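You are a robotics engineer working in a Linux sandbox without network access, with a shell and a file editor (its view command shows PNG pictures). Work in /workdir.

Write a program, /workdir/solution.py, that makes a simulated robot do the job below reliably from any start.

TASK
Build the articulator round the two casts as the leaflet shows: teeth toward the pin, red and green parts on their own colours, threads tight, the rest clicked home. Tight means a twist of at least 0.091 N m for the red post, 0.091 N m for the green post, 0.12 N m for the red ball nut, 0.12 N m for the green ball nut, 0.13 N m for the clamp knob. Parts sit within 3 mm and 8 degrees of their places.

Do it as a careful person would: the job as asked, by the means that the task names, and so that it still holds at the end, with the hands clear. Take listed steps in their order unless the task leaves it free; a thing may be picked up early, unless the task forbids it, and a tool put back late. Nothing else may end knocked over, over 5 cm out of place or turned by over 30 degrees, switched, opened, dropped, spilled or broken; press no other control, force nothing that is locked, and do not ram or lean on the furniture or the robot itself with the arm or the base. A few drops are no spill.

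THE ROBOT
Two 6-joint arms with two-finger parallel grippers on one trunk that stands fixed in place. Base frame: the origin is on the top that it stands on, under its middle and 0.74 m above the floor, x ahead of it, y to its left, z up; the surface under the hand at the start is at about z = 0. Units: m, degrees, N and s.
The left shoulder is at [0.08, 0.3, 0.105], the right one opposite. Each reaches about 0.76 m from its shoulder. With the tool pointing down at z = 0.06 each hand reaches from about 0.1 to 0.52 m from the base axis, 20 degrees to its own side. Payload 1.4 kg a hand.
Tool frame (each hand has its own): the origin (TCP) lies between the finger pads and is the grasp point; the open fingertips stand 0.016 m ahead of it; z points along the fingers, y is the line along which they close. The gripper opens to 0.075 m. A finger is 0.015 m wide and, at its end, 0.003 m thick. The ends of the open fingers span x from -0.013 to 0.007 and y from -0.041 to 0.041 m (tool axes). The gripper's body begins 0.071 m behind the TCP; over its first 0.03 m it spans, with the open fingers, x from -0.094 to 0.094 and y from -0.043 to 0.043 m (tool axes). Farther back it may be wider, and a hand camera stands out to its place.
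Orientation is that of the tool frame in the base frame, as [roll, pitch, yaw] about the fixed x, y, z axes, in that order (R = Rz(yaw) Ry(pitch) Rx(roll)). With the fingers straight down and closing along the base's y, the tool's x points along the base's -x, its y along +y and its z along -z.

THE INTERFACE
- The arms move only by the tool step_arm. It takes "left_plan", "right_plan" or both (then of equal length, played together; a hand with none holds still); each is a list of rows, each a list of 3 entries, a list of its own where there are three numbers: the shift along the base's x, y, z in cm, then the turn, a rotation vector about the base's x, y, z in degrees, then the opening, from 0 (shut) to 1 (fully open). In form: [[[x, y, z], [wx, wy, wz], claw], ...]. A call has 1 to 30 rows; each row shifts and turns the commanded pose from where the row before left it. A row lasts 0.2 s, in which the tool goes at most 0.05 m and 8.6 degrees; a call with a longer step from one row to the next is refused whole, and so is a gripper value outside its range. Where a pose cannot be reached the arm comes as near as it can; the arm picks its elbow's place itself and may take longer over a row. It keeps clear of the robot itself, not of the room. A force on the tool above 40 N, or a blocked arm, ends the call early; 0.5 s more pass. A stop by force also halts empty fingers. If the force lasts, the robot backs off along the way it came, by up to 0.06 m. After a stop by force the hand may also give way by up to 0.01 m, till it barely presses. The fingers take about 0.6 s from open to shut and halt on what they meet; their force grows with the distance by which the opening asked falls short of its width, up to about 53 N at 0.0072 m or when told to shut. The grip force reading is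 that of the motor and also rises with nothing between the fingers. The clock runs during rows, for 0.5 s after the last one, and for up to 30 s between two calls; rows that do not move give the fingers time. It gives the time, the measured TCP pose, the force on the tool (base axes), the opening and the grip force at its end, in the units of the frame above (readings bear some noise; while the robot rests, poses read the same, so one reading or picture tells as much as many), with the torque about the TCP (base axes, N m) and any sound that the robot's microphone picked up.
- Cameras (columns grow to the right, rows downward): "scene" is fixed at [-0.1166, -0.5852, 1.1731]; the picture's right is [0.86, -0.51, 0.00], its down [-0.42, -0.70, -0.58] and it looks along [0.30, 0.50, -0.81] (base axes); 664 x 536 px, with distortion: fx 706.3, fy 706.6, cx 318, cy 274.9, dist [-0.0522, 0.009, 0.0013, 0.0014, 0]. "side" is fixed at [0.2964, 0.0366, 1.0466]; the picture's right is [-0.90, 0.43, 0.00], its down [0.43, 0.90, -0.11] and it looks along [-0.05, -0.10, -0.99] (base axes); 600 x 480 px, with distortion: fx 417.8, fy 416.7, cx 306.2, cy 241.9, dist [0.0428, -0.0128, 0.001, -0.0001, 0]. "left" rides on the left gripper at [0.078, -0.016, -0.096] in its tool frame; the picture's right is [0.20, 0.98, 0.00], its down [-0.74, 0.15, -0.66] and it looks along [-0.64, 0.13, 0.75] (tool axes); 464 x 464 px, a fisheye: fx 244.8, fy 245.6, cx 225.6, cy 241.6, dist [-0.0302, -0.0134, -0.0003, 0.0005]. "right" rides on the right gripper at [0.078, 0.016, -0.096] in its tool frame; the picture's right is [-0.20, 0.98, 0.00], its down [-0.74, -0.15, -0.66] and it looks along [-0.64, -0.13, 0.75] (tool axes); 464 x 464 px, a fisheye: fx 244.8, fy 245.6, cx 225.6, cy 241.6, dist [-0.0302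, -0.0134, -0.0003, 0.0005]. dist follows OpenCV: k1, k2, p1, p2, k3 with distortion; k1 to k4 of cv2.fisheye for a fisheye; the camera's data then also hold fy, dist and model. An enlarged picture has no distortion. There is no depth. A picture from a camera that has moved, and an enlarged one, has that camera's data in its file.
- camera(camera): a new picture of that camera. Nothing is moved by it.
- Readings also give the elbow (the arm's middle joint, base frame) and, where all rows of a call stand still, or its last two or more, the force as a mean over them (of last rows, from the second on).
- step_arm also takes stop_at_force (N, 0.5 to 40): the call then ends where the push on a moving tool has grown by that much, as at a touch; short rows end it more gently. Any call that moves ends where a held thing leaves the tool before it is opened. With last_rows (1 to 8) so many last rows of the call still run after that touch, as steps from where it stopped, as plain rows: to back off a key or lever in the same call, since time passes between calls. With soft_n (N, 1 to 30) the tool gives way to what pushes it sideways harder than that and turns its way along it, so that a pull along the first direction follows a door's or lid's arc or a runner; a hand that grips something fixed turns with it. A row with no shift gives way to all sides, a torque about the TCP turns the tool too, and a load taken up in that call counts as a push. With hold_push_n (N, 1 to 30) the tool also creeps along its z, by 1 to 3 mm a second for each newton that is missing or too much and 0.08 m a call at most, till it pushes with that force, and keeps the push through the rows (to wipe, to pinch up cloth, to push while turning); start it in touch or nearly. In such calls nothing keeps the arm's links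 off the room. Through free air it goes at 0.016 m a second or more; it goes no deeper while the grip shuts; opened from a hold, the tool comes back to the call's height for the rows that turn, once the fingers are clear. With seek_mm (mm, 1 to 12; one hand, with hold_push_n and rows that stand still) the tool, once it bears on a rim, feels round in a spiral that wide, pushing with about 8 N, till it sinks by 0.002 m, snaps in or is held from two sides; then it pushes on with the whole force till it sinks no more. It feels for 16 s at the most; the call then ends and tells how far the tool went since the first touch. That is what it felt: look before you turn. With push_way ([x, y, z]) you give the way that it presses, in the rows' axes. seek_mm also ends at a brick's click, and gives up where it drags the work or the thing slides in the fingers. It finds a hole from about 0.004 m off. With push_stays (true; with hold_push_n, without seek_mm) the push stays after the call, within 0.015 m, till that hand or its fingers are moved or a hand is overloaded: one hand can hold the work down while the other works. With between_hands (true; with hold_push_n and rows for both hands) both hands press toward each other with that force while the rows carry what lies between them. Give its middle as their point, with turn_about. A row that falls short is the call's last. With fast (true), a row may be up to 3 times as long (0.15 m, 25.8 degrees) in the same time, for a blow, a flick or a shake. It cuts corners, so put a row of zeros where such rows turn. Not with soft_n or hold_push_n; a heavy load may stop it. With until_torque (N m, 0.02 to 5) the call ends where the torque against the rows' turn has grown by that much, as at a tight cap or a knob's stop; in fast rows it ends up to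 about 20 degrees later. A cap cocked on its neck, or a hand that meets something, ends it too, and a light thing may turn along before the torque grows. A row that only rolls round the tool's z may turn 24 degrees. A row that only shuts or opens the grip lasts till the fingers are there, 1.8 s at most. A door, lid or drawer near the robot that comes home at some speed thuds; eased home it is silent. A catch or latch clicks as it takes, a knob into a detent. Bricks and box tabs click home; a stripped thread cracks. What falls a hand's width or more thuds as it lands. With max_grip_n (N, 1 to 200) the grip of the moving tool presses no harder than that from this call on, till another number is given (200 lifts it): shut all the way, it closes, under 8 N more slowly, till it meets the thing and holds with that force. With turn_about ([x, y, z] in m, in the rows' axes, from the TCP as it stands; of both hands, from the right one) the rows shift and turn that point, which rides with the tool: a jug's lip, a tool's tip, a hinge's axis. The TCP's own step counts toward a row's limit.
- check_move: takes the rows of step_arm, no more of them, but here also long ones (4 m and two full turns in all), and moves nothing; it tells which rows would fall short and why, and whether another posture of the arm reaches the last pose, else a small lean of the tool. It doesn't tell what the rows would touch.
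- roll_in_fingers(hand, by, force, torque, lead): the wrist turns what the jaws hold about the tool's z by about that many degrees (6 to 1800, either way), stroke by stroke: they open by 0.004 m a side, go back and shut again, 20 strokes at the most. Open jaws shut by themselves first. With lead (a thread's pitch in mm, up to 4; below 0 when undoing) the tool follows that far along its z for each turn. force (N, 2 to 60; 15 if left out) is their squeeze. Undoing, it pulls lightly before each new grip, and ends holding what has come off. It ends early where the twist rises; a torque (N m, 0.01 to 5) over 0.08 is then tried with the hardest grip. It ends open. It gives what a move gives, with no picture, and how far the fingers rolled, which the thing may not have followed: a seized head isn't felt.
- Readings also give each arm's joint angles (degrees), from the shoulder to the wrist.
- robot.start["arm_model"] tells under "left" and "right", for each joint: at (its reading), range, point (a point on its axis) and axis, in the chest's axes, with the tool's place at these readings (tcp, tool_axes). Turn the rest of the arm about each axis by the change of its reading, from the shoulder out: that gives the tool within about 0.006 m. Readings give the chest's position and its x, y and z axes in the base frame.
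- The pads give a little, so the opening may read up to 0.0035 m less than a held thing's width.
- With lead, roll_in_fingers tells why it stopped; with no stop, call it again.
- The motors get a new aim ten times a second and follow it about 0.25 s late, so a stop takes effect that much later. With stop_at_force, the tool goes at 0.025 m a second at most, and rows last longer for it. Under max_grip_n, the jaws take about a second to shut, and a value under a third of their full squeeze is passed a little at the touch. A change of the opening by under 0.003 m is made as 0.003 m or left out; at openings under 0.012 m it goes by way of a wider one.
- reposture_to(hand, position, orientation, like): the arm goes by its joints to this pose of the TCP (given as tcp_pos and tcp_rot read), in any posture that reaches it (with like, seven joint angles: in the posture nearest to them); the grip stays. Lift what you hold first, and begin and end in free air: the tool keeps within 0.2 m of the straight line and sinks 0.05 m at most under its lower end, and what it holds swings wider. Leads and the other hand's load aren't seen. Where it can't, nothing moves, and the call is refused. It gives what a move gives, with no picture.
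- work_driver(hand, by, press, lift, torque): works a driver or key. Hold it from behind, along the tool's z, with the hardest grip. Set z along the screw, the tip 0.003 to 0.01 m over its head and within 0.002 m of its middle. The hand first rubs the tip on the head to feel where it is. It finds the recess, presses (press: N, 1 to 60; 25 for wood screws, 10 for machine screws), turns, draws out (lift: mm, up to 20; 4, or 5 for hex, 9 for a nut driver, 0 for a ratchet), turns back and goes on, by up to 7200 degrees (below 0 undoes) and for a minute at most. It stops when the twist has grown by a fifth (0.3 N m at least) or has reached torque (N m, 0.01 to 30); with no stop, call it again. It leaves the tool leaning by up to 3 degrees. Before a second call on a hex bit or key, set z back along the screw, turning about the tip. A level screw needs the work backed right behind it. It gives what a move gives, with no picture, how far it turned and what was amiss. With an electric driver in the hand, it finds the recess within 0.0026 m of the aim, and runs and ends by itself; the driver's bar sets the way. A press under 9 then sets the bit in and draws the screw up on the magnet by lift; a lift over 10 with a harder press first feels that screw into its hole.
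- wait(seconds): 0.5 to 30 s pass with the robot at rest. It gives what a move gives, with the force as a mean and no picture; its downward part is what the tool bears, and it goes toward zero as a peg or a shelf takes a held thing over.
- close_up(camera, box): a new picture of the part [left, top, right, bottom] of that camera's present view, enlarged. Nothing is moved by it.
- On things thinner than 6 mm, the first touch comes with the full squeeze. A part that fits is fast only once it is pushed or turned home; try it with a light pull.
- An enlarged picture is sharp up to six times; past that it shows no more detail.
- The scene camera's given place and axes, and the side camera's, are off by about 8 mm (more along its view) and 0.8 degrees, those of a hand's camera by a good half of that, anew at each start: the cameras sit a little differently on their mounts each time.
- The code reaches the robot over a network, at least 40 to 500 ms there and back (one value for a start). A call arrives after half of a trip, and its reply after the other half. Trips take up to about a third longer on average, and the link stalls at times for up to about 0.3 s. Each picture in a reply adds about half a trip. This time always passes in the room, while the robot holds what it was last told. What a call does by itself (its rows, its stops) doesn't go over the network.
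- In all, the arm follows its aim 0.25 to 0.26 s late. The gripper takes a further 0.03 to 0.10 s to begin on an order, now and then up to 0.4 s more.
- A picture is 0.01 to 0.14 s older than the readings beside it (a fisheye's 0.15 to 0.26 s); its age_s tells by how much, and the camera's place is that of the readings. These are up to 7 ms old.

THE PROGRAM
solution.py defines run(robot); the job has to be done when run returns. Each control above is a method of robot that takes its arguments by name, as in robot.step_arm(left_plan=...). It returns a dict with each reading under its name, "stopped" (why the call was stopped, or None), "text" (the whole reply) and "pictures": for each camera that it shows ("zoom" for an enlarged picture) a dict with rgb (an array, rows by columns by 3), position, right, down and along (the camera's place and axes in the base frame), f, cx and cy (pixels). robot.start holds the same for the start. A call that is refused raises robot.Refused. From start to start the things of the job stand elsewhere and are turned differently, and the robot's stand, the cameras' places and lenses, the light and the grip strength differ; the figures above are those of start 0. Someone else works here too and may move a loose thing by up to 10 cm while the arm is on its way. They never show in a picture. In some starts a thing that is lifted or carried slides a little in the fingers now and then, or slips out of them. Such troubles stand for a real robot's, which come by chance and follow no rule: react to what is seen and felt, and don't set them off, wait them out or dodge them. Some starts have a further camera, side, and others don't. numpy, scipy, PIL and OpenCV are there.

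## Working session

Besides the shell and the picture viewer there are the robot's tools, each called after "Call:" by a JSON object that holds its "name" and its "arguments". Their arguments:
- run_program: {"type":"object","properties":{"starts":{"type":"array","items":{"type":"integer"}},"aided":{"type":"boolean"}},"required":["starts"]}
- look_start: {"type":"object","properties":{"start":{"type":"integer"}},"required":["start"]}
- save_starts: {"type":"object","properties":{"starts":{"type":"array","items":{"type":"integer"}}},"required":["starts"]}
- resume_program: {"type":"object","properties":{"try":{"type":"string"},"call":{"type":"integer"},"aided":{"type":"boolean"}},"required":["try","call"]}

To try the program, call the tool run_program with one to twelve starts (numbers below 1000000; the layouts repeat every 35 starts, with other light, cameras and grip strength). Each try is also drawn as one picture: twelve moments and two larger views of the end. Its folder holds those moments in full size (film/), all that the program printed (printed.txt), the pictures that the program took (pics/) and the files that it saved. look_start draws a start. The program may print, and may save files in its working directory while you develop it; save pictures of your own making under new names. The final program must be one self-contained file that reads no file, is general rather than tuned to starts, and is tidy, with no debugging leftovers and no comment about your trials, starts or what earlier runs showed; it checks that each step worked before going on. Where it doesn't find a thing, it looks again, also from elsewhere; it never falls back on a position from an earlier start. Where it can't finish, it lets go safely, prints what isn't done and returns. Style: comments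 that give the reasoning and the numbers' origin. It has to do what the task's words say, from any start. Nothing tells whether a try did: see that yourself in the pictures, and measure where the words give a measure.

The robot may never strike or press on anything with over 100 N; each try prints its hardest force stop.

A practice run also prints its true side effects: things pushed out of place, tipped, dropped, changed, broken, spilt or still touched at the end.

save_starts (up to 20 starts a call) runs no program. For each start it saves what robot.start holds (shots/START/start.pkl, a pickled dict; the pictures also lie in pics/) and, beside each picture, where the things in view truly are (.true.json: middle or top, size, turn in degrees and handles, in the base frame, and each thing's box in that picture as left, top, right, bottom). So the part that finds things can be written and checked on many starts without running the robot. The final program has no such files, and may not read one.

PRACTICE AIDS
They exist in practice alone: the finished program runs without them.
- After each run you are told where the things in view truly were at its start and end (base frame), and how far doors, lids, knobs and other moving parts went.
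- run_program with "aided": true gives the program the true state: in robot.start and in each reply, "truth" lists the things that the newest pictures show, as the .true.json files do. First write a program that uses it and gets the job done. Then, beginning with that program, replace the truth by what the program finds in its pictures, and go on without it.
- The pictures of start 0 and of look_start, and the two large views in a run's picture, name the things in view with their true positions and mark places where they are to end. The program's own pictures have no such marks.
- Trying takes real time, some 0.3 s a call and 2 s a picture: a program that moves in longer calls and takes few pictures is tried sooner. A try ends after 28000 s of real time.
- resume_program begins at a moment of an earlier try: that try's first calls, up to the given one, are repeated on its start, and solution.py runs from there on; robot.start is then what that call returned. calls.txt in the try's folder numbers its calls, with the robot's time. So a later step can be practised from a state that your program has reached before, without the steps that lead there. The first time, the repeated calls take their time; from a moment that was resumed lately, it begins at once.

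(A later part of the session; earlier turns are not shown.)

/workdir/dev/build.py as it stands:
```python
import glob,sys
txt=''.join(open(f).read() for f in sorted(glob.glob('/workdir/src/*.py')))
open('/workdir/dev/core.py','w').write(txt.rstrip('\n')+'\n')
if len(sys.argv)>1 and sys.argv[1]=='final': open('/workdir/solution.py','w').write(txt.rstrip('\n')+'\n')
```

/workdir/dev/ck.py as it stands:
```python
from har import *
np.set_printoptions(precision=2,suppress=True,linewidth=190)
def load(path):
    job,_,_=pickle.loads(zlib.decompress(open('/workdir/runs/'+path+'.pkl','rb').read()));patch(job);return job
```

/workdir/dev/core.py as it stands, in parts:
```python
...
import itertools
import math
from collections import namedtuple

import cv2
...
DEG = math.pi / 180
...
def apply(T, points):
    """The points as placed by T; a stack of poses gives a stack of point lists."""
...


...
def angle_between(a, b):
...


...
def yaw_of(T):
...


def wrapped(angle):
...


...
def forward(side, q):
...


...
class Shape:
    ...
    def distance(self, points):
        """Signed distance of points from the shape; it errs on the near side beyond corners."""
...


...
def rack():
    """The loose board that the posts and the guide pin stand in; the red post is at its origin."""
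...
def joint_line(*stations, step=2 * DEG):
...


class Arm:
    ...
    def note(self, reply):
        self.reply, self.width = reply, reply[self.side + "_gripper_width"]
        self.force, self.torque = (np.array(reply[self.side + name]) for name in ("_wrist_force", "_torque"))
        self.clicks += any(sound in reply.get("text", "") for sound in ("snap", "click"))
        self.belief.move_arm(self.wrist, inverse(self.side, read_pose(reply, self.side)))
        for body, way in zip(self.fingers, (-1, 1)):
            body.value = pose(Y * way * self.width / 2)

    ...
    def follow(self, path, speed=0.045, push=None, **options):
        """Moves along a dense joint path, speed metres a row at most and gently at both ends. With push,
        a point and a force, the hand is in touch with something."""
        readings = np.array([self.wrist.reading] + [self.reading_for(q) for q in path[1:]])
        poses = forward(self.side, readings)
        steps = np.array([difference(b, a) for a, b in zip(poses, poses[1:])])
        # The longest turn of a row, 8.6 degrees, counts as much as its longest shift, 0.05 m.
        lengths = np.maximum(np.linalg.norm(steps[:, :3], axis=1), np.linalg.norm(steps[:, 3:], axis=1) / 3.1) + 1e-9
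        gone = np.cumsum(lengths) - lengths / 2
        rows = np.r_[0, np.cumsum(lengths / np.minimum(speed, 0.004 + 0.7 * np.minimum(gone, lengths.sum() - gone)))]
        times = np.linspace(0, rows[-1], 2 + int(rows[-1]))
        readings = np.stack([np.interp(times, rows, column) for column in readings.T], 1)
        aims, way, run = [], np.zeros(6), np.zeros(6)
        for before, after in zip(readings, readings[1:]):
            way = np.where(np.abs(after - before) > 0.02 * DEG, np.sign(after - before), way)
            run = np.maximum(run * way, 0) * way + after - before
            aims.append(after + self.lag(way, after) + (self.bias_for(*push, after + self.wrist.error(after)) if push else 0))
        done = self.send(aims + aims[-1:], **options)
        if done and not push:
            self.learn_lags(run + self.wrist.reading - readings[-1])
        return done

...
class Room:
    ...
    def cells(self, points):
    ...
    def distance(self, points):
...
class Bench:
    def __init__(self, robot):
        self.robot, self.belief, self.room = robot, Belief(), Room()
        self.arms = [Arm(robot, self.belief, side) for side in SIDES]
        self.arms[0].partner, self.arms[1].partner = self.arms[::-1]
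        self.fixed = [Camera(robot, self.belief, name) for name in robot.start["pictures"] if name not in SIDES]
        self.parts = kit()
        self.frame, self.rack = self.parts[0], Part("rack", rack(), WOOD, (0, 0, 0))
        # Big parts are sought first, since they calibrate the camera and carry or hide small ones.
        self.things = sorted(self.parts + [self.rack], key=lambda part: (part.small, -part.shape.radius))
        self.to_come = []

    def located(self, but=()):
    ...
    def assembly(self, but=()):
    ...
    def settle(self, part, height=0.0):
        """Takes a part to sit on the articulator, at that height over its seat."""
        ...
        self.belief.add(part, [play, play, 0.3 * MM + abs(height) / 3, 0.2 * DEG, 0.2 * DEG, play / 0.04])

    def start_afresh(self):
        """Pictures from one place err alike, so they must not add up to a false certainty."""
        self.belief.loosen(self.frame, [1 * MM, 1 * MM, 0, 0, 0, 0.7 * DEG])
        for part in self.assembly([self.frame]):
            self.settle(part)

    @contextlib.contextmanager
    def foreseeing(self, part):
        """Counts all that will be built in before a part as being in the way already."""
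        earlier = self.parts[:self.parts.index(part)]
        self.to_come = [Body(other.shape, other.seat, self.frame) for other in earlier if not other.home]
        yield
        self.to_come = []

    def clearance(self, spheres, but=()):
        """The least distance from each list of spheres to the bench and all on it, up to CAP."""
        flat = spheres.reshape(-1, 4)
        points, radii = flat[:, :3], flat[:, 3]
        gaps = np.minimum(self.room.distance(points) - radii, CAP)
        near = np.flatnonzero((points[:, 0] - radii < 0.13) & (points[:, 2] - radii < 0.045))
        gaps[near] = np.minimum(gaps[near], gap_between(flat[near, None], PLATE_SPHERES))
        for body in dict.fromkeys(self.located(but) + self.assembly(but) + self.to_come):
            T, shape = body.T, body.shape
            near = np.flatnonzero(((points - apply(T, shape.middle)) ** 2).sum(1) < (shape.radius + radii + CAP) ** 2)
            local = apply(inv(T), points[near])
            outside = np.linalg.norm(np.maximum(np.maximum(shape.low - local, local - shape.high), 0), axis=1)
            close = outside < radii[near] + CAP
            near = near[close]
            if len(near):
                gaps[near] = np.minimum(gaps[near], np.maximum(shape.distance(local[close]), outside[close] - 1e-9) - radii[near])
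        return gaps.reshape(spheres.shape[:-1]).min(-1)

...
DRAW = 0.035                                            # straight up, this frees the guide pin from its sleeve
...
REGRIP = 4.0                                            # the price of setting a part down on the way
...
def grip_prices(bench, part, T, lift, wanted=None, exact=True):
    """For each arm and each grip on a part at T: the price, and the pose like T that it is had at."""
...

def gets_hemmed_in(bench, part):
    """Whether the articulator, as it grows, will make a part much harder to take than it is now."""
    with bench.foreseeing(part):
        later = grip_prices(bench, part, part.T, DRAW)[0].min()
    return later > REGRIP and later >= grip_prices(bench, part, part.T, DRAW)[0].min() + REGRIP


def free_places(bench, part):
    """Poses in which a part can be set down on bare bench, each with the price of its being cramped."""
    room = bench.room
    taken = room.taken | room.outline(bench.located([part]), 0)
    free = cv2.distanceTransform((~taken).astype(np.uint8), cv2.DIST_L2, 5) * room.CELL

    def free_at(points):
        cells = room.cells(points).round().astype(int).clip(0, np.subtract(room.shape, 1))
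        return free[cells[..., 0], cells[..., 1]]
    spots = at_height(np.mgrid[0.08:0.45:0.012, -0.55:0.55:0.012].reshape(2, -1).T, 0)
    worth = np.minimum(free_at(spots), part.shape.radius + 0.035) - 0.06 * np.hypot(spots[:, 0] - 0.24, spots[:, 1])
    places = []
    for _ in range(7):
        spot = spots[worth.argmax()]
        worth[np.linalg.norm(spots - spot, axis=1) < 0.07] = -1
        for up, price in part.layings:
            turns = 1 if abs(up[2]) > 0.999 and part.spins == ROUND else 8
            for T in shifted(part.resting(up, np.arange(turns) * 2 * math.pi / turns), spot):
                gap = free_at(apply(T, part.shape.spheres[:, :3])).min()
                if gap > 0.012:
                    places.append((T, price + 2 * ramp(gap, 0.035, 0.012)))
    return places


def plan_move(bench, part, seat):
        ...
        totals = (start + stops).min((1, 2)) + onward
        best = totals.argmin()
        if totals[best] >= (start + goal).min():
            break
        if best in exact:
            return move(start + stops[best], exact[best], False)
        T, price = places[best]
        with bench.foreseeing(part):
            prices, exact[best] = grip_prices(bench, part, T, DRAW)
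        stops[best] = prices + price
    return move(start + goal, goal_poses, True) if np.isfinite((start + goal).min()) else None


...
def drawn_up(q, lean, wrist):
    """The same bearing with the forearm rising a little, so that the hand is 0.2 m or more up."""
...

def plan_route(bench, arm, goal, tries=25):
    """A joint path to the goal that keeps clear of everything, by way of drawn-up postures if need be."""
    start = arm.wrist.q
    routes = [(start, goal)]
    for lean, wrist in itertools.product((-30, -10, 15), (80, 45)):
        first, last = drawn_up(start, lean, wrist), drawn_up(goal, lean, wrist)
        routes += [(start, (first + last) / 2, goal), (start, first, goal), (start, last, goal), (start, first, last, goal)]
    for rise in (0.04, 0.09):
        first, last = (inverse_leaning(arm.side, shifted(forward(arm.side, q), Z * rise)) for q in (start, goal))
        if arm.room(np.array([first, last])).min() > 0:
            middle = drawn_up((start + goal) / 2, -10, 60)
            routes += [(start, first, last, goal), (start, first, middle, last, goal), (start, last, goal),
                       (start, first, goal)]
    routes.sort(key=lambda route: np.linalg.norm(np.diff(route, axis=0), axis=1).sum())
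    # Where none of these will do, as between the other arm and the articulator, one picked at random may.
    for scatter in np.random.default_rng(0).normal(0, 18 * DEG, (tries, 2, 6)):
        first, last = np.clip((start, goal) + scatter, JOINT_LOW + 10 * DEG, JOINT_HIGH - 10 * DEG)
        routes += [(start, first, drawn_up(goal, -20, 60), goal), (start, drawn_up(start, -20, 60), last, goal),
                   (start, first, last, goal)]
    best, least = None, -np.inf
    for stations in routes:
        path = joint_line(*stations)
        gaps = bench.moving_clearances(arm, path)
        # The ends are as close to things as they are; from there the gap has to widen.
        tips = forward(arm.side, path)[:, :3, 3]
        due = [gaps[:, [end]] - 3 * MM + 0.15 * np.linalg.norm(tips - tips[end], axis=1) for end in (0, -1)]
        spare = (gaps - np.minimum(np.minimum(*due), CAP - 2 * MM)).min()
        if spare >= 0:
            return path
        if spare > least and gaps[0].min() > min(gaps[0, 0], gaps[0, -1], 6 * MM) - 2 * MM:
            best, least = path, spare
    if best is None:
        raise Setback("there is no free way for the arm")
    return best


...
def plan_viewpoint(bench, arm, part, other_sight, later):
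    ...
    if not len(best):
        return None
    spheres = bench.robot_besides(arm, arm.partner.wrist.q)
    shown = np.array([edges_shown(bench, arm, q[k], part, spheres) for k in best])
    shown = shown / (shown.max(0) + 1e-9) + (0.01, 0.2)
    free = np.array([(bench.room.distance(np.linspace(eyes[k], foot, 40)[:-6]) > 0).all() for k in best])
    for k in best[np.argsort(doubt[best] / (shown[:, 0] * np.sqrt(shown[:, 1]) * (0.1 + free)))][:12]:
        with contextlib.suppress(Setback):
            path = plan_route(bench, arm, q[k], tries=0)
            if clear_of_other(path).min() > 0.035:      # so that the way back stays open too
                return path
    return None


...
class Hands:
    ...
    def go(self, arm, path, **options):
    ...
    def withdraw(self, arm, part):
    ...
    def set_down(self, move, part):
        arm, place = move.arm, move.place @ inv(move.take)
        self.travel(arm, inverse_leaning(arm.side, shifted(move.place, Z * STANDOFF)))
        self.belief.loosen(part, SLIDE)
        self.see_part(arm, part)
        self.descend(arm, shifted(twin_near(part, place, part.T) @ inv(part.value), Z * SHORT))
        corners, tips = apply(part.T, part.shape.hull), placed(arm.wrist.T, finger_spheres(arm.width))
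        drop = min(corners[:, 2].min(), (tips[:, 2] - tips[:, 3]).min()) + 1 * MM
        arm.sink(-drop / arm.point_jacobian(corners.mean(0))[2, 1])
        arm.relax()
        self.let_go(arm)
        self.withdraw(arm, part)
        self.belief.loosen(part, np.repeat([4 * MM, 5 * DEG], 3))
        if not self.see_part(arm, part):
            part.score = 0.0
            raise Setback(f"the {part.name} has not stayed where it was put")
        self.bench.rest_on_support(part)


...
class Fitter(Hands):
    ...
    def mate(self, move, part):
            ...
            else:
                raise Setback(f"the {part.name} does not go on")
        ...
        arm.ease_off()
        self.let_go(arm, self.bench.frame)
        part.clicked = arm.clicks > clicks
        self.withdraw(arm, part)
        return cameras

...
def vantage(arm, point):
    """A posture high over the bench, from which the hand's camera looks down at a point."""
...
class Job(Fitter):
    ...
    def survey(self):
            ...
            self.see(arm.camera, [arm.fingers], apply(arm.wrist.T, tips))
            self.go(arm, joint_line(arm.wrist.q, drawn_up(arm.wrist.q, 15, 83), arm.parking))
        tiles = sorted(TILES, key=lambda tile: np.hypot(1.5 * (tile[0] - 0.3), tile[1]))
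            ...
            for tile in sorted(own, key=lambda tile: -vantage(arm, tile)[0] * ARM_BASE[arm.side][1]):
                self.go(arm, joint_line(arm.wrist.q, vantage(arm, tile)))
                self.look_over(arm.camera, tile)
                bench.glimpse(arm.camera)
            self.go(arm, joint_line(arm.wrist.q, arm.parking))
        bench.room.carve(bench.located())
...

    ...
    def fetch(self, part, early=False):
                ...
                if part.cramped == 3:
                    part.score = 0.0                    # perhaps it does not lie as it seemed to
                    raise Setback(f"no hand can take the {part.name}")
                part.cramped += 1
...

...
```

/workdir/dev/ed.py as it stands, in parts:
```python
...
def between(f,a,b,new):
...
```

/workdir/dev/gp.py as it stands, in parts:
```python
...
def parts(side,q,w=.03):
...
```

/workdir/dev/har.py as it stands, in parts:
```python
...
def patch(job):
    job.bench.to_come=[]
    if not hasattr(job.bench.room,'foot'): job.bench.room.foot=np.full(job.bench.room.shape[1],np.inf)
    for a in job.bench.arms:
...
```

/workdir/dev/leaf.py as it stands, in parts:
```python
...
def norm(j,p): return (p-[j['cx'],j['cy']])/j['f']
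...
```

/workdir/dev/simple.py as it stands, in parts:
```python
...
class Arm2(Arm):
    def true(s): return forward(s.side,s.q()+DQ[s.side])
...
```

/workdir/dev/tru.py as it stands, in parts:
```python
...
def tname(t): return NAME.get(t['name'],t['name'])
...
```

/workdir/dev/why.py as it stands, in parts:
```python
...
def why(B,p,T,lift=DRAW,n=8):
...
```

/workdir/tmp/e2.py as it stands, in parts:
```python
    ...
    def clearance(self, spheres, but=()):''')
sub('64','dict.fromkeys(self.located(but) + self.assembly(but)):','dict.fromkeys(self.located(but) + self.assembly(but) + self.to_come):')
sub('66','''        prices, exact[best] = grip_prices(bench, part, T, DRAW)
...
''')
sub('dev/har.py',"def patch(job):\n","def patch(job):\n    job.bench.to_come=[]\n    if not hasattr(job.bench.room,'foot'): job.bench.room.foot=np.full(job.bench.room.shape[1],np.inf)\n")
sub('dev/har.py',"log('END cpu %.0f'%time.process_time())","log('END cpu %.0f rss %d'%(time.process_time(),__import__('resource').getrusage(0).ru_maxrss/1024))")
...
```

View /workdir/tmp/m.png

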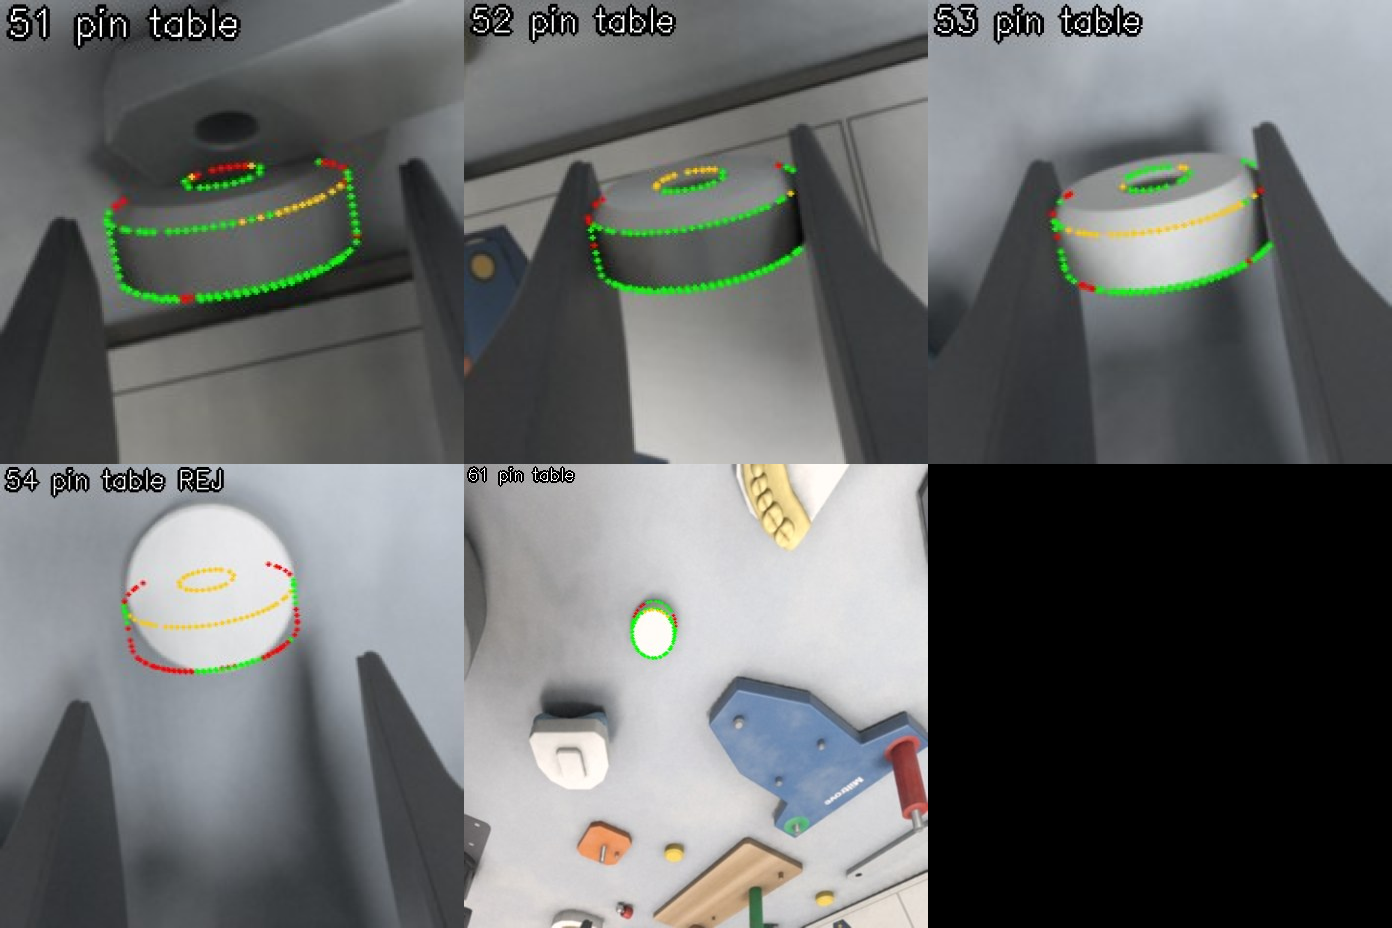

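```bash
cd /workdir; cat > tmp/e3.py <<'E'
import sys;sys.path.insert(0,'/workdir/dev'); from ed import *
between('64','    @contextlib.contextmanager\n','    def clearance(','')
sub('64','''        self.to_come = []
''','')
sub('64',' + self.assembly(but) + self.to_come):',' + self.assembly(but)):')
between('66','def gets_hemmed_in(','def free_places','''def price_when_due(bench, part, T):
    """The price of taking a part from T once all the parts before it are built in."""
    earlier = [(other, other.parent, other.value) for other in bench.parts[:bench.parts.index(part)] if not other.home]
    for other, _, _ in earlier:
        other.parent, other.value, other.home = bench.frame, other.seat, True
    price = grip_prices(bench, part, T, DRAW)[0].min()
    for other, parent, value in earlier:
        other.parent, other.value, other.home = parent, value, False
    return price


def gets_hemmed_in(bench, part):
    """Whether the articulator, as it grows, will make a part much harder to take than it is now."""
    later = price_when_due(bench, part, part.T)
    return later > REGRIP and later >= grip_prices(bench, part, part.T, DRAW)[0].min() + REGRIP


''')
sub('66','''        with bench.foreseeing(part):
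            prices, exact[best] = grip_prices(bench, part, T, DRAW)
        stops[best] = prices + price
''','''        prices, exact[best] = grip_prices(bench, part, T, DRAW)
        stops[best] = prices + price + (price_when_due(bench, part, T) if seat is None else 0)
''')
sub('80','''                    part.score = 0.0                    # perhaps it does not lie as it seemed to
''','''                    part.score *= early                 # perhaps it does not lie as it seemed to
''')
sub('50','''        self.clicks += any(sound in reply.get("text", "") for sound in ("snap", "click"))
''','''        heard = set(re.findall("snap|click|pop", reply.get("text", "")))
        self.clicks += bool(heard - {"pop"}) - ("pop" in heard)         # a push fit pops as it comes out
''')
sub('00','import math\n','import math\nimport re\n')
sub('74','''        part.clicked = arm.clicks > clicks
        self.withdraw(arm, part)
        return cameras''','''        self.withdraw(arm, part)
        part.clicked = arm.clicks > clicks
        return cameras''')
sub('50','''        poses = forward(self.side, readings)
''','''        readings[1:, 3] = np.minimum(readings[1:, 3], 85.5 * DEG)       # at its very end joint 4 falls short
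        poses = forward(self.side, readings)
''')
sub('80','self.go(arm, joint_line(arm.wrist.q, drawn_up(arm.wrist.q, 15, 83), arm.parking))','arm.follow(joint_line(arm.wrist.q, drawn_up(arm.wrist.q, 15, 83), arm.parking))')
sub('80','self.go(arm, joint_line(arm.wrist.q, vantage(arm, tile)))','arm.follow(joint_line(arm.wrist.q, vantage(arm, tile)))')
sub('80','self.go(arm, joint_line(arm.wrist.q, arm.parking))','arm.follow(joint_line(arm.wrist.q, arm.parking))')
sub('66','''def plan_route(bench, arm, goal, tries=25):
    """A joint path to the goal that keeps clear of everything, by way of drawn-up postures if need be."""''','''def plan_route(bench, arm, goal, needed=True):
    """A joint path to the goal that keeps clear of everything, by way of drawn-up postures if need be.
    Where the goal is needed, a path with less room to spare will do."""''')
sub('66','(tries, 2, 6)','(25 * needed, 2, 6)')
sub('66','        if spare > least and gaps','        if needed and spare > least and gaps')
sub('66','tries=0)','needed=False)')
sub('dev/har.py',"    job.bench.to_come=[]\n","")
E
python3 tmp/e3.py; python3 dev/build.py; cd dev; (python3 p2.py 031_start{1,2,4,5,6}/ck_01 &  python3 p2.py 031_start{7,9,10,14}/ck_01 030_start13/ck_01; wait)
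```

```text
031_start7/ck_01 43s EARLY black plate gw,gw | black plate L* t31>30,shy-27,shy-27,L t30>30
031_start1/ck_01 52s red post R t0>0,v40/85,r200/0 | green post R t0>0,v45/80,r200/0 | upper cast R t0>0,v41/96 | guide pin R t23>22,!VIEW | clamp knob gw,gw,gw,!NONE,l200/0
031_start9/ck_01 55s 
031_start2/ck_01 49s EARLY support pin <support pin>L* t1>0
031_start10/ck_01 45s EARLY green ball nut gw,gw,gw,!NONE | green post R t0>0,v36/23,l200/0 | green nut !NONE,l200/0 | lower cast L* t6>7,shy-16,shy-13,L t0>0 | joint cap gw,R* t35>8,R t37>52
031_start4/ck_01 41s lower cast L t15>15,v33/30
031_start5/ck_01 40s pin table R t2>0,v56/64 | lower cast gw,gw,L* t1>0,R t8>7,v34/34
031_start14/ck_01 44s black plate L* t7>7,shy-5,R t0>0,v35/32 | lower cast L* t9>7,R t0>0,v41/85 | guide pin R t30>30,!VIEW
031_start6/ck_01 37s orange plate R t7>7,shy-6
030_start13/ck_01 42s EARLY green ball nut <green ball nut>L* t31>30 | cross bar <clamp knob>L* t13>23,L t1>0
```

```bash
cd /workdir/dev; cat > w3.py <<'E'
from why import *
job=load('031_start10/ck_01');B=job.bench;p=B.parts[5]
print(p.T.round(3),B.rack.T.round(3))
for x in B.parts[1:5]: x.score=1;B.settle(x,0);x.home=True
why(B,p,p.T,n=14)
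E
python3 w3.py; python3 - <<'E'
import cv2,glob
f=sorted(glob.glob('/workdir/runs/031_start10/pics/*'));print(len(f),f[:3])
import json
t=json.load(open('/workdir/shots/10/pics/000_side.true.json'))
t=t if isinstance(t,list) else t.get('things',t)
for x in t:
    if 'nut' in x['name']: print(x)
E
```

```text
[[ 0.52  0.    0.85  0.34]
 [-0.85  0.    0.52 -0.12]
 [ 0.   -1.    0.    0.02]
 [ 0.    0.    0.    1.  ]] [[-0.02 -1.    0.    0.36]
 [ 1.   -0.02  0.01 -0.26]
 [-0.01  0.    1.    0.  ]
 [ 0.    0.    0.    1.  ]]
left 0
right 48
 price 0.0 tilt 0 [32. 27. 92. 61.  0.  1.] fingers -2.8 beside -2.8 things 20.0 robot 95.6 own 5.0
 price 0.0 tilt 0 [32. 28. 92. 60.  0.  1.] fingers -3.3 beside -2.8 things 20.0 robot 95.7 own 5.2
 price 0.1 tilt 8 [ 32.  20. 101.  51.   0.   1.] fingers -2.8 beside -2.4 things 20.0 robot 93.7 own 5.0
 price 0.1 tilt 8 [ 32.  20. 102.  50.   0.   1.] fingers -3.3 beside -2.8 things 20.0 robot 93.8 own 5.1
 price 0.1 tilt 7 [32. 35. 83. 69. -0.  0.] fingers -4.4 beside -3.3 things 20.0 robot 97.4 own 5.0
 price 0.2 tilt 15 [ 32.  14. 111.  41.   0.   1.] fingers -2.8 beside -2.3 things 20.0 robot 91.8 own 5.0
 price 0.2 tilt 15 [ 32.  14. 111.  40.   0.   1.] fingers -2.9 beside -2.8 things 20.0 robot 91.9 own 5.0
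 price 0.2 tilt 7 [32. 35. 82. 70. -0.  0.] fingers -3.3 beside -2.8 things 20.0 robot 97.4 own 5.0
 price 0.3 tilt 23 [ 32.   7. 120.  31.   0.   1.] fingers -2.8 beside -0.2 things 20.0 robot 89.7 own 5.0
 price 0.3 tilt 23 [ 32.   8. 120.  30.   0.   1.] fingers -2.8 beside -1.8 things 20.0 robot 89.9 own 5.1
 price 0.5 tilt 30 [ 32.   1. 128.  21.   0.   1.] fingers 0.2 beside 2.2 things 20.0 robot 87.7 own 5.0
 price 0.5 tilt 30 [ 32.   1. 128.  20.   0.   1.] fingers -1.5 beside 0.2 things 20.0 robot 87.9 own 5.0
 price 0.7 tilt 38 [ 32.  -5. 137.  10.   0.   1.] fingers 0.2 beside 2.7 things 20.0 robot 85.9 own 5.0
 price 0.7 tilt 38 [ 32.  -4. 137.   9.   0.   1.] fingers -1.5 beside 0.3 things 13.8 robot 86.2 own 5.0
 price 1.0 tilt 45 [ 32.  -9. 145.  -1.   1.   1.] fingers 0.1 beside 2.3 things 12.0 robot 84.4 own 5.1
 price 1.1 tilt 45 [ 32.  -8. 145.  -2.   1.   1.] fingers -1.5 beside -0.4 things 10.9 robot 84.7 own 5.1
380 ['/workdir/runs/031_start10/pics/000_left.json', '/workdir/runs/031_start10/pics/000_left.png', '/workdir/runs/031_start10/pics/000_right.json']
{'name': 'red ball nut', 'centre': [0.202, -0.24, 0.009], 'size': [0.018, 0.018, 0.024], 'yaw': 94.0, 'tilt': 90, 'foot_top_z': [0.0, 0.018], 'box': [394, 308, 407, 318]}
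{'name': 'green ball nut', 'centre': [0.353, -0.126, 0.019], 'size': [0.018, 0.018, 0.024], 'yaw': 28.0, 'tilt': 90, 'foot_top_z': [0.01, 0.028], 'box': [368, 220, 377, 232]}
```

```bash
cd /workdir/dev; cat > w3.py <<'E'
from why import *
job=load('031_start10/ck_01');B=job.bench;p=B.parts[5]
for x in B.located(): print(x.name,round(x.score,2),(apply(x.T,x.shape.middle)/MM).round(),x.shape.distance(apply(inv(x.T),p.T[:3,3][None]))/MM)
R=B.room;c=R.cells(p.T[:3,3]).astype(int);print((R.heights[c[0]-8:c[0]+9,c[1]-8:c[1]+9]/MM).astype(int))
im=cv2.imread('/workdir/shots/10/pics/000_side.png')[180:280,320:440];cv2.imwrite('/workdir/tmp/m.png',cv2.resize(im,None,fx=6,fy=6,interpolation=cv2.INTER_CUBIC))
E
python3 w3.py; grep -n "def rack" -A12 ../src/32_parts.py
```

```text
rack 0.57 [ 385. -172.   20.] [8.65]
lower frame 0.61 [271.  32.  14.] [126.65]
upper frame 0.7 [361. 224.   9.] [282.01]
cross bar 0.6 [382.  17.   3.] [82.16]
lower cast 0.61 [168. 272.  16.] [282.2]
upper cast 0.62 [ 268. -233.   21.] [86.7]
orange plate 0.69 [  96. -154.   15.] [205.43]
black plate 0.75 [124.  49.   7.] [243.81]
guide pin 0.36 [ 411. -255.   62.] [143.05]
red post 0.79 [407. -87.  49.] [65.54]
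green post 0.66 [ 408. -129.   49.] [58.11]
support pin 0.56 [ 476. -142.    5.] [108.86]
red ball nut 0.68 [ 206. -234.    9.] [142.64]
green ball nut 0.66 [ 353. -116.   19.] [-0.05]
pin table 0.63 [467.  13.   4.] [169.25]
clamp knob 0.55 [ 488. -246.    7.] [178.19]
joint cap 0.75 [475. -77.   5.] [127.37]
joint cap 0.53 [ 551. -203.    5.] [202.17]
[[0 0 0 0 0 0 0 0 0 0 0 0 0 0 0 0 0]
 [0 0 0 0 0 0 0 0 0 0 0 0 0 0 0 0 0]
 [0 0 0 0 0 0 0 0 0 0 0 0 0 0 0 0 0]
 [0 0 0 0 0 0 0 0 0 0 0 0 0 0 0 0 0]
 [0 0 0 0 0 0 0 0 0 0 0 0 0 0 0 0 0]
 [0 0 0 0 0 0 0 0 0 0 0 0 0 0 0 0 0]
 [0 0 0 0 0 0 0 0 0 0 0 0 0 0 0 0 0]
 [0 0 0 0 0 0 0 0 0 0 0 0 0 0 0 0 0]
 [0 0 0 0 0 0 0 0 0 0 0 0 0 0 0 0 0]
 [0 0 0 0 0 0 0 0 0 0 0 0 0 0 0 0 0]
 [0 0 0 0 0 0 0 0 0 0 0 0 0 0 0 0 0]
 [0 0 0 0 0 0 0 0 0 0 0 0 0 0 0 0 0]
 [0 0 0 0 0 0 0 0 0 0 0 0 0 0 0 0 0]
 [0 0 0 0 0 0 0 0 0 0 0 0 0 0 0 0 0]
 [0 0 0 0 0 0 0 0 0 0 0 0 0 0 0 0 0]
 [0 0 0 0 0 0 0 0 0 0 0 0 0 0 0 0 0]
 [0 0 0 0 0 0 0 0 0 0 0 0 0 0 0 0 0]]
137:def rack():
138-    """The loose board that the posts and the guide pin stand in; the red post is at its origin."""
139-    s = Shape()
140-    s.slab(np.add(octagon(101.8, 44, 4), (84.3, -24.4)), 0, 10, WOOD)
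141-    s.slab(np.add(octagon(11, 11, 3), (168, 0)), 10, 40.5, WOOD)
142-    s.lathe([(2.2, 10), (2.2, 18)], WOOD, (126, 0))
143-    return s.finish()
144-
145-
146-def finger(way):
147-    """In tool axes, with its gripping face at y = 0 and its back toward way times y."""
148-    s = Shape()
149-    sections = [np.array([[FINGER_FRONT, inner, z], [FINGER_FRONT, outer, z], [heel, outer, z], [heel, inner, z]])
```

View /workdir/tmp/m.png

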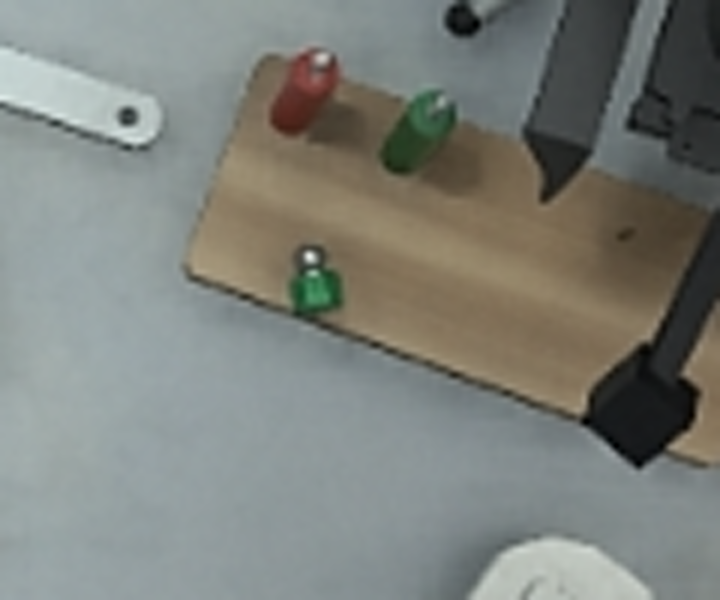

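```bash
cd /workdir; sed -n 1,136p src/32_parts.py; cat src/60_find.py | sed -n 60,119p
```

```text
# The parts, measured in enlarged pictures by fitting these very shapes to their edges. Each has z up as
# it sits in the articulator, its origin in its lowest face, x toward green and y toward the hinge.

T_SHAPE = [[0, 1, 2, 7, 8, 9], [2, 3, 4, 5, 6, 7]]      # the two convex pieces of a frame's outline
CAST_OUTLINE = mirrored([(10, -27), (23.3, -17.3), (29.7, -3.3), (29.7, 21), (23.2, 27)])


def lower_frame():
    s = Shape()
    s.slab(mirrored([(16, -80), (36, -30), (36, 28), (64, 40), (64, 70)]), 3.4, 15.5, BLUE, convex=T_SHAPE)
    for x, colour in ((-1, RED), (1, GREEN)):
        s.spot(11.5, 15.5, (50 * x, 56), colour)
        s.peg(3, 15.5, 27, (50 * x, 56))
        s.peg(2.5, 15.5, 23, (21 * x, 0))
    s.peg(4, 15.5, 21.7, (0, -64), chamfer=1.5)
    return s.finish()


def post(colour):
    s = Shape()
    s.lathe([(8, 0), (8, 61.4), (7.4, 62)], colour)
    s.peg(3, 62, 79)
    s.spot(3.3, 0)
    return s.finish()


def cross_bar():
    s = Shape()
    s.slab(octagon(62, 9.9, 4.9), 0, 7.8, STEEL)
    for x in (-50, 50):
        s.spot(3.5, 7.8, (x, 0))
    return s.finish()


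def ball_nut(colour):
    s = Shape()
    s.lathe([(8.8, 0), (8.8, 11), (7.9, 12)], colour)
    s.ball(6, 18.4, STEEL)
    s.spot(3.1, 0)
    return s.finish()


def black_plate():
    s = Shape()
    s.slab(octagon(29, 25, 8), 0, 8, BLACK)
    s.slab(octagon(10, 14, 2.8), 8, 13, BLACK, top=octagon(8.8, 12.8, 2.8))
    for x in (-21, 21):
        s.spot(3.1, 8, (x, 0))
    return s.finish()


def pin_table():
    s = Shape()
    s.lathe([(14, 2.1), (14, 9.5), (13.4, 10)], WHITE)
    s.piece(np.vstack([at_height(circle(11, 12), z) for z in (0, 2.1)]), ANY)
    s.spot(4.5, 0)
    return s.finish()


def horseshoe(s, colour, foot, shoulder, crown):
    """Gum and teeth. Only the foot of the gum is a crisp edge."""
    gum = ([(0, -25.3), (14, -21.5), (23.4, -10.6), (28.2, 5), (28.2, 22.5)],
           [(0, -5.5), (3, -5.5), (6, -5.5), (13, 7), (17, 24.5)])
    teeth = ([(0, -20), (11, -17), (19, -8), (24, 4), (25, 16)], [(0, -16), (8, -13), (14, -6), (18, 5), (19, 17)])
    for side in (-1, 1):
        for k in range(4):
            s.piece(np.vstack([at_height(np.multiply(line[k:k + 2], (side, 1)), z)
                               for lines, z in ((gum, foot), (gum, shoulder), (teeth, crown)) for line in lines]), colour)
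    return at_height(mirrored(gum[0] + gum[1][::-1])[:-1], foot)


def lower_cast():
    s = Shape()
    s.slab(CAST_OUTLINE, 0.4, 12, WHITE)
    s.loop(np.delete(horseshoe(s, YELLOW, 12, 19, 32.5), 9, 0))
    return s.finish()


def upper_cast():
    s = Shape()
    s.slab(np.multiply(CAST_OUTLINE, 0.985), 21.9, 36.7, WHITE)
    s.slab(octagon(9.8, 14.2, 2.5), 36.7, 42, WHITE, top=octagon(8.8, 13.1, 2.5))
    horseshoe(s, BLUE, 21.9, 13, 0)
    return s.finish()


def orange_plate():
    s = Shape()
    s.slab(octagon(29, 25, 7.9), 0, 7.7, ORANGE)
    s.peg(3, 7.7, 29.8)
    s.peg(2.5, 7.7, 15, (0, -17))
    return s.finish()


def upper_frame():
    s = Shape()
    s.slab(mirrored([(11, -75), (20, -26), (20, 28), (64, 42), (64, 70)]), 0, 12.9, BLUE, convex=T_SHAPE)
    for x in (-50, 50):
        s.peg(4, 12.9, 18.8, (x, 56), chamfer=1.5)
    s.peg(2.5, 12.9, 19.8, (0, 46))
    for radius, y in ((3.5, 0), (3, -17), (4.4, -64)):
        s.spot(radius, 12.9, (0, y))
    return s.finish()


def guide_pin():
    s = Shape()
    s.lathe([(1, 0), (3, 4), (3, 89.6)], STEEL)
    s.lathe([(6.9, 89.6), (6.9, 102.8)], YELLOW)
    return s.finish()


def clamp_knob():
    s = Shape()
    s.lathe([(8.2, 0), (8.2, 4)], BLACK)
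    s.lathe([(12.8, 4), (12.8, 13), (11.5, 14.5)], BLACK)
    s.spot(3.1, 0)
    return s.finish()


def support_pin():
    s = Shape()
    s.lathe([(6, 0), (6, 32)], STEEL)
    s.lathe([(6.5, 32), (6.5, 37.2), (3.9, 40.2)], BLACK)
    s.spot(3.3, 0)
    return s.finish()


def joint_cap():
    s = Shape()
    s.lathe([(11, 0), (11, 8.2), (8.5, 10.8)], YELLOW)
    s.spot(4.6, 0)
    return s.finish()


    size = round(min(1.5 * shape.radius, 0.035) / PLAN_SCALE) | 1
    likely = (cv2.blur(content * free, (size, size)) > 0.07) & above.valid
    places = np.argwhere(likely[::shrink, ::shrink])[:, ::-1]
    for up in rests if len(places) else ():
        upright = abs(up[2]) > 0.999
        turn = 2 * math.pi / (part.spins if upright else 1)
        # Its rim turns by no more than the edge maps forgive, which is two of their pixels either way.
        count = 1 if upright and part.spins == ROUND else round(turn * shape.radius / (4.5 * shrink * PLAN_SCALE))
        # Over a window this wide, parallax moves its top against its foot by no more than that either.
        window = min(0.25, 6 * shrink * PLAN_SCALE * above.T[2, 3] / np.ptp(shape.hull @ up))
        windows = (places - places.min(0)) * shrink * PLAN_SCALE // window
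        for number in np.unique(windows, axis=0):
            here = places[(windows == number).all(1)]
            middle = (here.min(0) + here.max(0)) // 2
            for T in part.resting(up, np.arange(count) * turn / count):
                mark = apply(T, shape.middle_of(part.colour))
                body = Body(shape, shifted(T, above.on_level(middle * shrink, mark[2]) - mark))
                scores = Edges(above, body, [body], 3.0 * shrink, everywhere=True).slide(here - middle, shrink)
                for _ in range(2):
                    best = here[scores.argmax()]
                    found.append((scores.max(), shifted(T, above.on_level(best * shrink, mark[2]) - mark)))
                    scores[np.abs(here - best).max(1) * shrink * PLAN_SCALE < 0.015] = 0
    found.sort(key=lambda item: -item[0])
    kept = []                                           # no more than three tries at one place
    for score, T in found:
        middle = apply(T, shape.middle)
        if score > max(0.3, 0.6 * found[0][0]) and sum(np.linalg.norm(middle - other) < 0.015 for other in kept) < 3:
            kept.append(middle)
            yield T


def lies_flat(T):
    return np.abs(T[2, :3]).max() > 0.99


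def free_spread(T, place, height):
    """Standard deviations for a part that rests on something. One that leans may lean more or less."""
    return [place, place, height] + [(0.5 if lies_flat(T) else 9) * DEG] * 2 + [8 * DEG]


def lowest_of(part, T):
    return apply(T, part.shape.hull)[:, 2].min()


def slid_to(view, part, T, level):
    """The pose that looks the same in a view, but rests on a surface at that level."""
    sight = view.T[:3, 3] - apply(T, part.shape.middle)
    return shifted(T, sight / sight[2] * (level - lowest_of(part, T)))


def trial(view, part, T, others):
    """Fits a part by itself, from a pose. Returns a score from 0 to 1, and the pose."""
    belief, body = Belief(), Body(part.shape, T)
    belief.add(body, free_spread(T, 2 * MM, 4 * MM))
    (found, count), = fit(belief, view, [body], others, reach=8, slide=False)
    if found < 0.25 * count:
        return 0.0, T
    whole = Edges(view, body, [body], everywhere=True, blocked=False).due.sum()
    score = found / (0.6 * count + 0.4 * whole + 4) * colour_match(view, body, others)
    return score, slid_to(view, part, body.T, lowest_of(part, T))
```

```bash
cd /workdir/dev; cat tru.py | head -40; cat > sv.py <<'E'
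# survey check against the saved truth
from ck import *
import json,glob
def check(path):
    job=load(path);B=job.bench;s=int(path.split('start')[1].split('/')[0])%35
    th={}
    for f in glob.glob('/workdir/shots/%d/pics/*.true.json'%s):
        t=json.load(open(f));t=t if isinstance(t,list) else t.get('things',t)
        for x in t: th[(x['name'],tuple(x['centre']))]=x
    th=list(th.values());F=[t for t in th if tname(t)=='lower frame'];off=apply(B.frame.T,B.frame.shape.middle)-F[0]['centre'] if F else 0
    o=[]
    for p in B.parts:
        c=[t for t in th if tname(t)==p.name];m=apply(p.T,p.shape.middle)
        if p.score<LIKELY: o.append(p.name+' unseen');continue
        if not c: continue
        t=min(c,key=lambda t:np.linalg.norm((m-off-t['centre'])[:2]));d=np.linalg.norm((m-off-t['centre'])[:2])
        if d>.02:
            if len(c)>1 or p.name!='joint cap': o.append('%s %.2f off %.0f'%(p.name,p.score,d/MM))
            continue
        if abs(angle_between(p.T[:3,2],Z)/DEG-t['tilt'])>25: o.append('%s %.2f tilt %.0f/%.0f'%(p.name,p.score,angle_between(p.T[:3,2],Z)/DEG,t['tilt']))
        if p.spins<3 and abs(wrapped(p.spins*(yaw_of(p.T)-t['yaw']*DEG)))/p.spins>10*DEG: o.append('%s %.2f yaw %.0f/%.0f'%(p.name,p.score,yaw_of(p.T)/DEG,t['yaw']))
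    d=np.linalg.norm((B.rack.T-B.parts[1].T)[:2,3])
    if d>.01: o.append('rack %.0f'%(d/MM))
    print(path,o)
for p in sys.argv[1:]: check(p)
E
python3 sv.py 031_start{1,2,4,5,6,7,9,10,14}/ck_01 030_start{0,3,11,13}/ck_01 030_start{8,20,22}/ck_06
```

```text
import os
os.environ.setdefault('OMP_NUM_THREADS','1');os.environ.setdefault('OPENBLAS_NUM_THREADS','1')
import sys,json,glob,time; sys.path.insert(0,'/workdir/dev')
from dbg import *
NAME={'lower articulator frame':'lower frame','black mounting plate':'black plate','yellow lower cast':'lower cast','blue upper cast':'upper cast','orange mounting plate':'orange plate','upper articulator frame':'upper frame'}
def tname(t): return NAME.get(t['name'],t['name'])
def shot_truth(s):
    th={}
    for f in glob.glob(f'/workdir/shots/{s}/pics/*.true.json'):
        for t in json.load(open(f))['things']: th[(t['name'],tuple(t['centre']))]=t
    return list(th.values())
def tpose(t,part,lean_yaw=None):
    sh=part.shape;tl=t['tilt']
    up=leaning(tl) if tl>3 else Z
    T=part.resting(up,[t['yaw']*DEG+(0 if lean_yaw is None else lean_yaw)])[0]
    T[:2,3]+=t['centre'][:2];T[2,3]+=max(0,t['foot_top_z'][0]);return T
031_start1/ck_01 ['clamp knob 0.50 off 884']
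031_start2/ck_01 ['clamp knob 0.66 tilt 26/0']
031_start4/ck_01 ['orange plate 0.68 yaw 86/-95']
031_start5/ck_01 []
031_start6/ck_01 ['clamp knob 0.68 tilt 46/0', 'joint cap 0.62 tilt 1/180']
031_start7/ck_01 []
031_start9/ck_01 []
031_start10/ck_01 ['joint cap 0.53 tilt 47/0', 'rack 175']
031_start14/ck_01 []
030_start0/ck_01 ['green ball nut 0.64 off 23', 'upper cast 0.74 off 21']
030_start3/ck_01 ['pin table 0.55 off 477']
030_start11/ck_01 []
030_start13/ck_01 []
030_start8/ck_06 []
030_start20/ck_06 []
030_start22/ck_06 []
```

```bash
cd /workdir; cat dev/sf7.py | head -40; sed -n '/^def colour_match/,/^def /p' src/60_find.py; sed -n '/^def fit/,$p' src/40_view.py; cat src/44_camera.py
```

```text
import sys; sys.path.insert(0,'/workdir/dev')
from tru import *
from scipy.spatial import cKDTree
import inspect
def obs(run):
    run='/workdir/runs/'+run;f=open(run+'/obs.pkl','rb');o=[]
    calls=[int(l.split()[0]) for l in open(run+'/calls.txt') if 'close_up' in l]
    pics=sorted(glob.glob(run+'/pics/*_zoom.png'),key=lambda p:int(p.split('/')[-1].split('_')[0]))
    while True:
        try:x=pickle.load(f)
        except EOFError: break
        o.append(dict(zip('n call cam neutral T group before others focal centre blockers'.split(),x)))
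    cs=sorted({x['call'] for x in o});m=dict(zip(cs[::-1],pics[::-1]))
    for x in o: x['pic']=m.get(x['call'])
    return o
def view_of(x):
    j=json.load(open(x['pic'][:-4]+'.json'));rgb=cv2.imread(x['pic'])[...,::-1].astype(np.float32);sh=x['focal']/j['f']
    assert sh<1.001 and np.abs(np.add((j['cx'],j['cy']),.5)*sh-.5-x['centre']).max()<0.6,(sh,x['n'])
    v=View(cv2.resize(rgb,None,fx=sh,fy=sh,interpolation=cv2.INTER_AREA),x['focal'],x['centre'],Node(x['T']),x['neutral']);v.blockers=x['blockers'];return v
def b_frame(lo=3.4,hi=15.5):
    s = Shape()
    s.slab(mirrored([(16, -80), (36, -30), (36, 28), (64, 40), (64, 70)]), lo, hi, BLUE, convex=T_SHAPE)
    for x, colour in ((-1, RED), (1, GREEN)):
        s.spot(11.5, hi, (50 * x, 56), colour);s.peg(3, hi, 27, (50 * x, 56));s.peg(2.5, hi, 23, (21 * x, 0))
    s.peg(4, hi, 21.7, (0, -64), chamfer=1.5)
    return s.finish()
def b_black(lo=0.,hi=7.9):
    s = Shape();s.slab(octagon(29, 25, 8), lo, hi, BLACK);s.slab(octagon(10, 14, 2.8), hi, 13, BLACK, top=octagon(8.8, 12.8, 2.8));return s.finish()
def b_lower(lo=0.8,hi=12.1,y0=-25.,x1=13.5,y1=-21.5,x2=23.,y2=-11.,x3=28.7,x4=28.7,y4=23.):
    s = Shape();s.slab(np.array(CAST_OUTLINE), lo, hi, WHITE);horseshoe(s, YELLOW, hi, 19, 32.5)
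    gum = ([(0, y0), (x1, y1), (x2, y2), (x3, 5), (x4, y4)],[(0, -5.5), (3, -5.5), (6, -5.5), (13, 7), (17, 24.5)])
    s.loop(np.delete(at_height(mirrored(gum[0] + gum[1][::-1])[:-1], hi+.01), 9, 0));return s.finish()
def b_upper(lo=22.8,hi=36.7,g=0.):
    s = Shape();s.slab(np.array(CAST_OUTLINE)*(1+g/30), lo, hi, WHITE);s.slab(octagon(9.8, 14.2, 2.5), hi, 42, WHITE, top=octagon(8.8, 13.1, 2.5));horseshoe(s, BLUE, lo, 13, 0);return s.finish()
def b_orange(lo=0.,hi=7.9,p=30.):
    s = Shape();s.slab(octagon(29, 25, 7.9), lo, hi, ORANGE);s.peg(3, hi, p);s.peg(2.5, hi, 15, (0, -17));return s.finish()
def b_top(lo=0.,hi=12.9,p=18.8,q=19.8):
    s = Shape();s.slab(mirrored([(11, -75), (20, -26), (20, 28), (64, 42), (64, 70)]), lo, hi, BLUE, convex=T_SHAPE)
    for x in (-50, 50): s.peg(4, hi, p, (x, 56), chamfer=1.5)
    s.peg(2.5, hi, q, (0, 46))
def colour_match(view, body, others):
    """How well the faces of a body, away from their edges, have the colours that they should."""
    corners = view.project(apply(body.T, body.shape.hull))
    low, high = corners.min(0).clip(0, view.size - 9), corners.max(0).clip(9, view.size)
    step = max(1.5, math.sqrt(np.prod(high - low)) / 24)
    u, v = np.meshgrid(np.arange(low[0], high[0], step), np.arange(low[1], high[1], step))
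    _, colours, numbers = first_hit([body, *others], view.T[:3, 3], view.rays(np.c_[u.ravel(), v.ravel()]))
    colours = np.where(numbers == 0, colours, NONE).reshape(u.shape)
    total = weight = 0.0
    for colour in set(colours.ravel().tolist()) - {NONE, ANY}:
        inside = ndimage.binary_erosion(colours == colour)
        if inside.sum() > 3:                            # small faces count for more than their area
            total += math.sqrt(inside.sum()) * sample(view.face_likeness(colour), u, v)[inside].mean()
            weight += math.sqrt(inside.sum())
    return total / weight if weight else 0.0


def suggestions(above, part, rests, free):
def fit(belief, view, group, others=(), reach=10, slide=True, rounds=1):
    """Proposes the belief that lays the edges of a group of bodies on those in a view; others only
    hide them. Returns for each how much of its edges was found, and how much of them should show."""
    bodies = list(group) + [body for body in others if body not in group]
    belief.propose(catch(belief, view, group, bodies) if slide else [])
    for reach in [reach] * rounds + [6] * (reach > 9) + [4, 3]:
        sets = [Edges(view, body, bodies, 5.0 if reach < 8 else 7.0) for body in group]
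        for edges in sets:
            edges.measure(reach)
        for tolerance in np.array([0.8, 0.55, 0.4, 0.4]) * reach:
            belief.propose([(belief.twists(edges.body) - belief.twists(view.camera), *edges.equations(tolerance))
                            for edges in sets if len(edges.points)])
    return np.array([edges.support() for edges in sets])


def picture_pose(picture):
    u, _, v = np.linalg.svd(np.c_[picture["right"], picture["down"], picture["along"]])
    return pose(picture["position"], u @ v)


class Camera(Node):
    """Takes enlarged pictures, which have no distortion, of given places. Its own pose is what a single
    picture is off by from the mount: the readings' noise, and the arm's creep since they were taken."""

    JITTER = np.repeat([0.5 * MM, 0.1 * DEG], 3)

    def __init__(self, robot, belief, name, wrist=None):
        picture = robot.start["pictures"][name]
        T = picture_pose(picture)
        self.mount = Node(T if wrist is None else inv(forward(name, wrist.reading)) @ T, wrist)
        super().__init__(np.eye(4), self.mount)
        self.robot, self.belief, self.name, self.wrist, self.lens = robot, belief, name, wrist, picture
        # The task puts a fixed camera 8 mm and 0.8 degrees off, and a hand's by a good half of that.
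        belief.add(self.mount, np.repeat([8 * MM, 0.8 * DEG], 3) * (1.0 if wrist is None else 0.6))
        self.size = np.array(picture["rgb"].shape[1::-1])
        self.neutral = neutral_colour(picture["rgb"])

    def pixels(self, flat):
        """Where the whole picture shows the directions (x, y, 1), to a pixel or two."""
        lens, radius = self.lens, np.maximum(np.linalg.norm(flat, axis=-1, keepdims=True), 1e-9)
        bent = np.arctan(radius) if lens.get("model") == "fisheye" else radius
        k1, k2 = lens.get("dist", (0, 0))[:2]
        return (lens["cx"], lens["cy"]) + lens["f"] * flat / radius * bent * (1 + k1 * bent ** 2 + k2 * bent ** 4)

    def sees(self, points, border=8):
        local = apply(inv(self.T), points)
        pixels = self.pixels(local[..., :2] / np.maximum(local[..., 2:], 1e-3))
        return (local[..., 2] > 0.02) & ((pixels > border) & (pixels < self.size - border)).all(-1)

    def look(self, points, margin=0.0):
        """An enlarged picture of those of the points that are in view, or None."""
        self.value = np.eye(4)
        self.belief.add(self, self.JITTER)
        points = np.reshape(points, (-1, 3))
        local = apply(inv(self.T), points[self.sees(points, 0)])
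        if not len(local):
            return None
        flat, room = local[:, :2] / local[:, 2:], margin / local[:, 2:]
        low, high = (flat - room).min(0), (flat + room).max(0)
        half = self.size * max(((high - low) / self.size).max(), 1 / (6 * self.lens["f"])) / 2
        # The picture is the rectangle round the box's straightened corners, so the box is the one
        # that fits inside the corners of the rectangle that is wanted.
        corners = self.pixels((low + high) / 2 + half * np.array([[[-1, -1], [1, -1]], [[-1, 1], [1, 1]]]))
        box = np.r_[np.maximum([corners[:, 0, 0].max(), corners[0, :, 1].max()], 0),
                    np.minimum([corners[:, 1, 0].min(), corners[1, :, 1].min()], self.size - 1)].round()
        if (box[2:] - box[:2]).min() < 12:
            return None
        picture = self.robot.close_up(camera=self.name, box=box.astype(int).tolist())["pictures"]["zoom"]
        # Flutes and threads, which the shapes leave out, would show at more than 4 pixels to the millimetre.
        share = min(1.0, 4 / MM * local[:, 2].mean() / picture["f"])
        rgb = cv2.resize(picture["rgb"].astype(np.float32), None, fx=share, fy=share, interpolation=cv2.INTER_AREA)
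        return View(rgb, picture["f"] * share, np.add((picture["cx"], picture["cy"]), 0.5) * share - 0.5, self, self.neutral)
```

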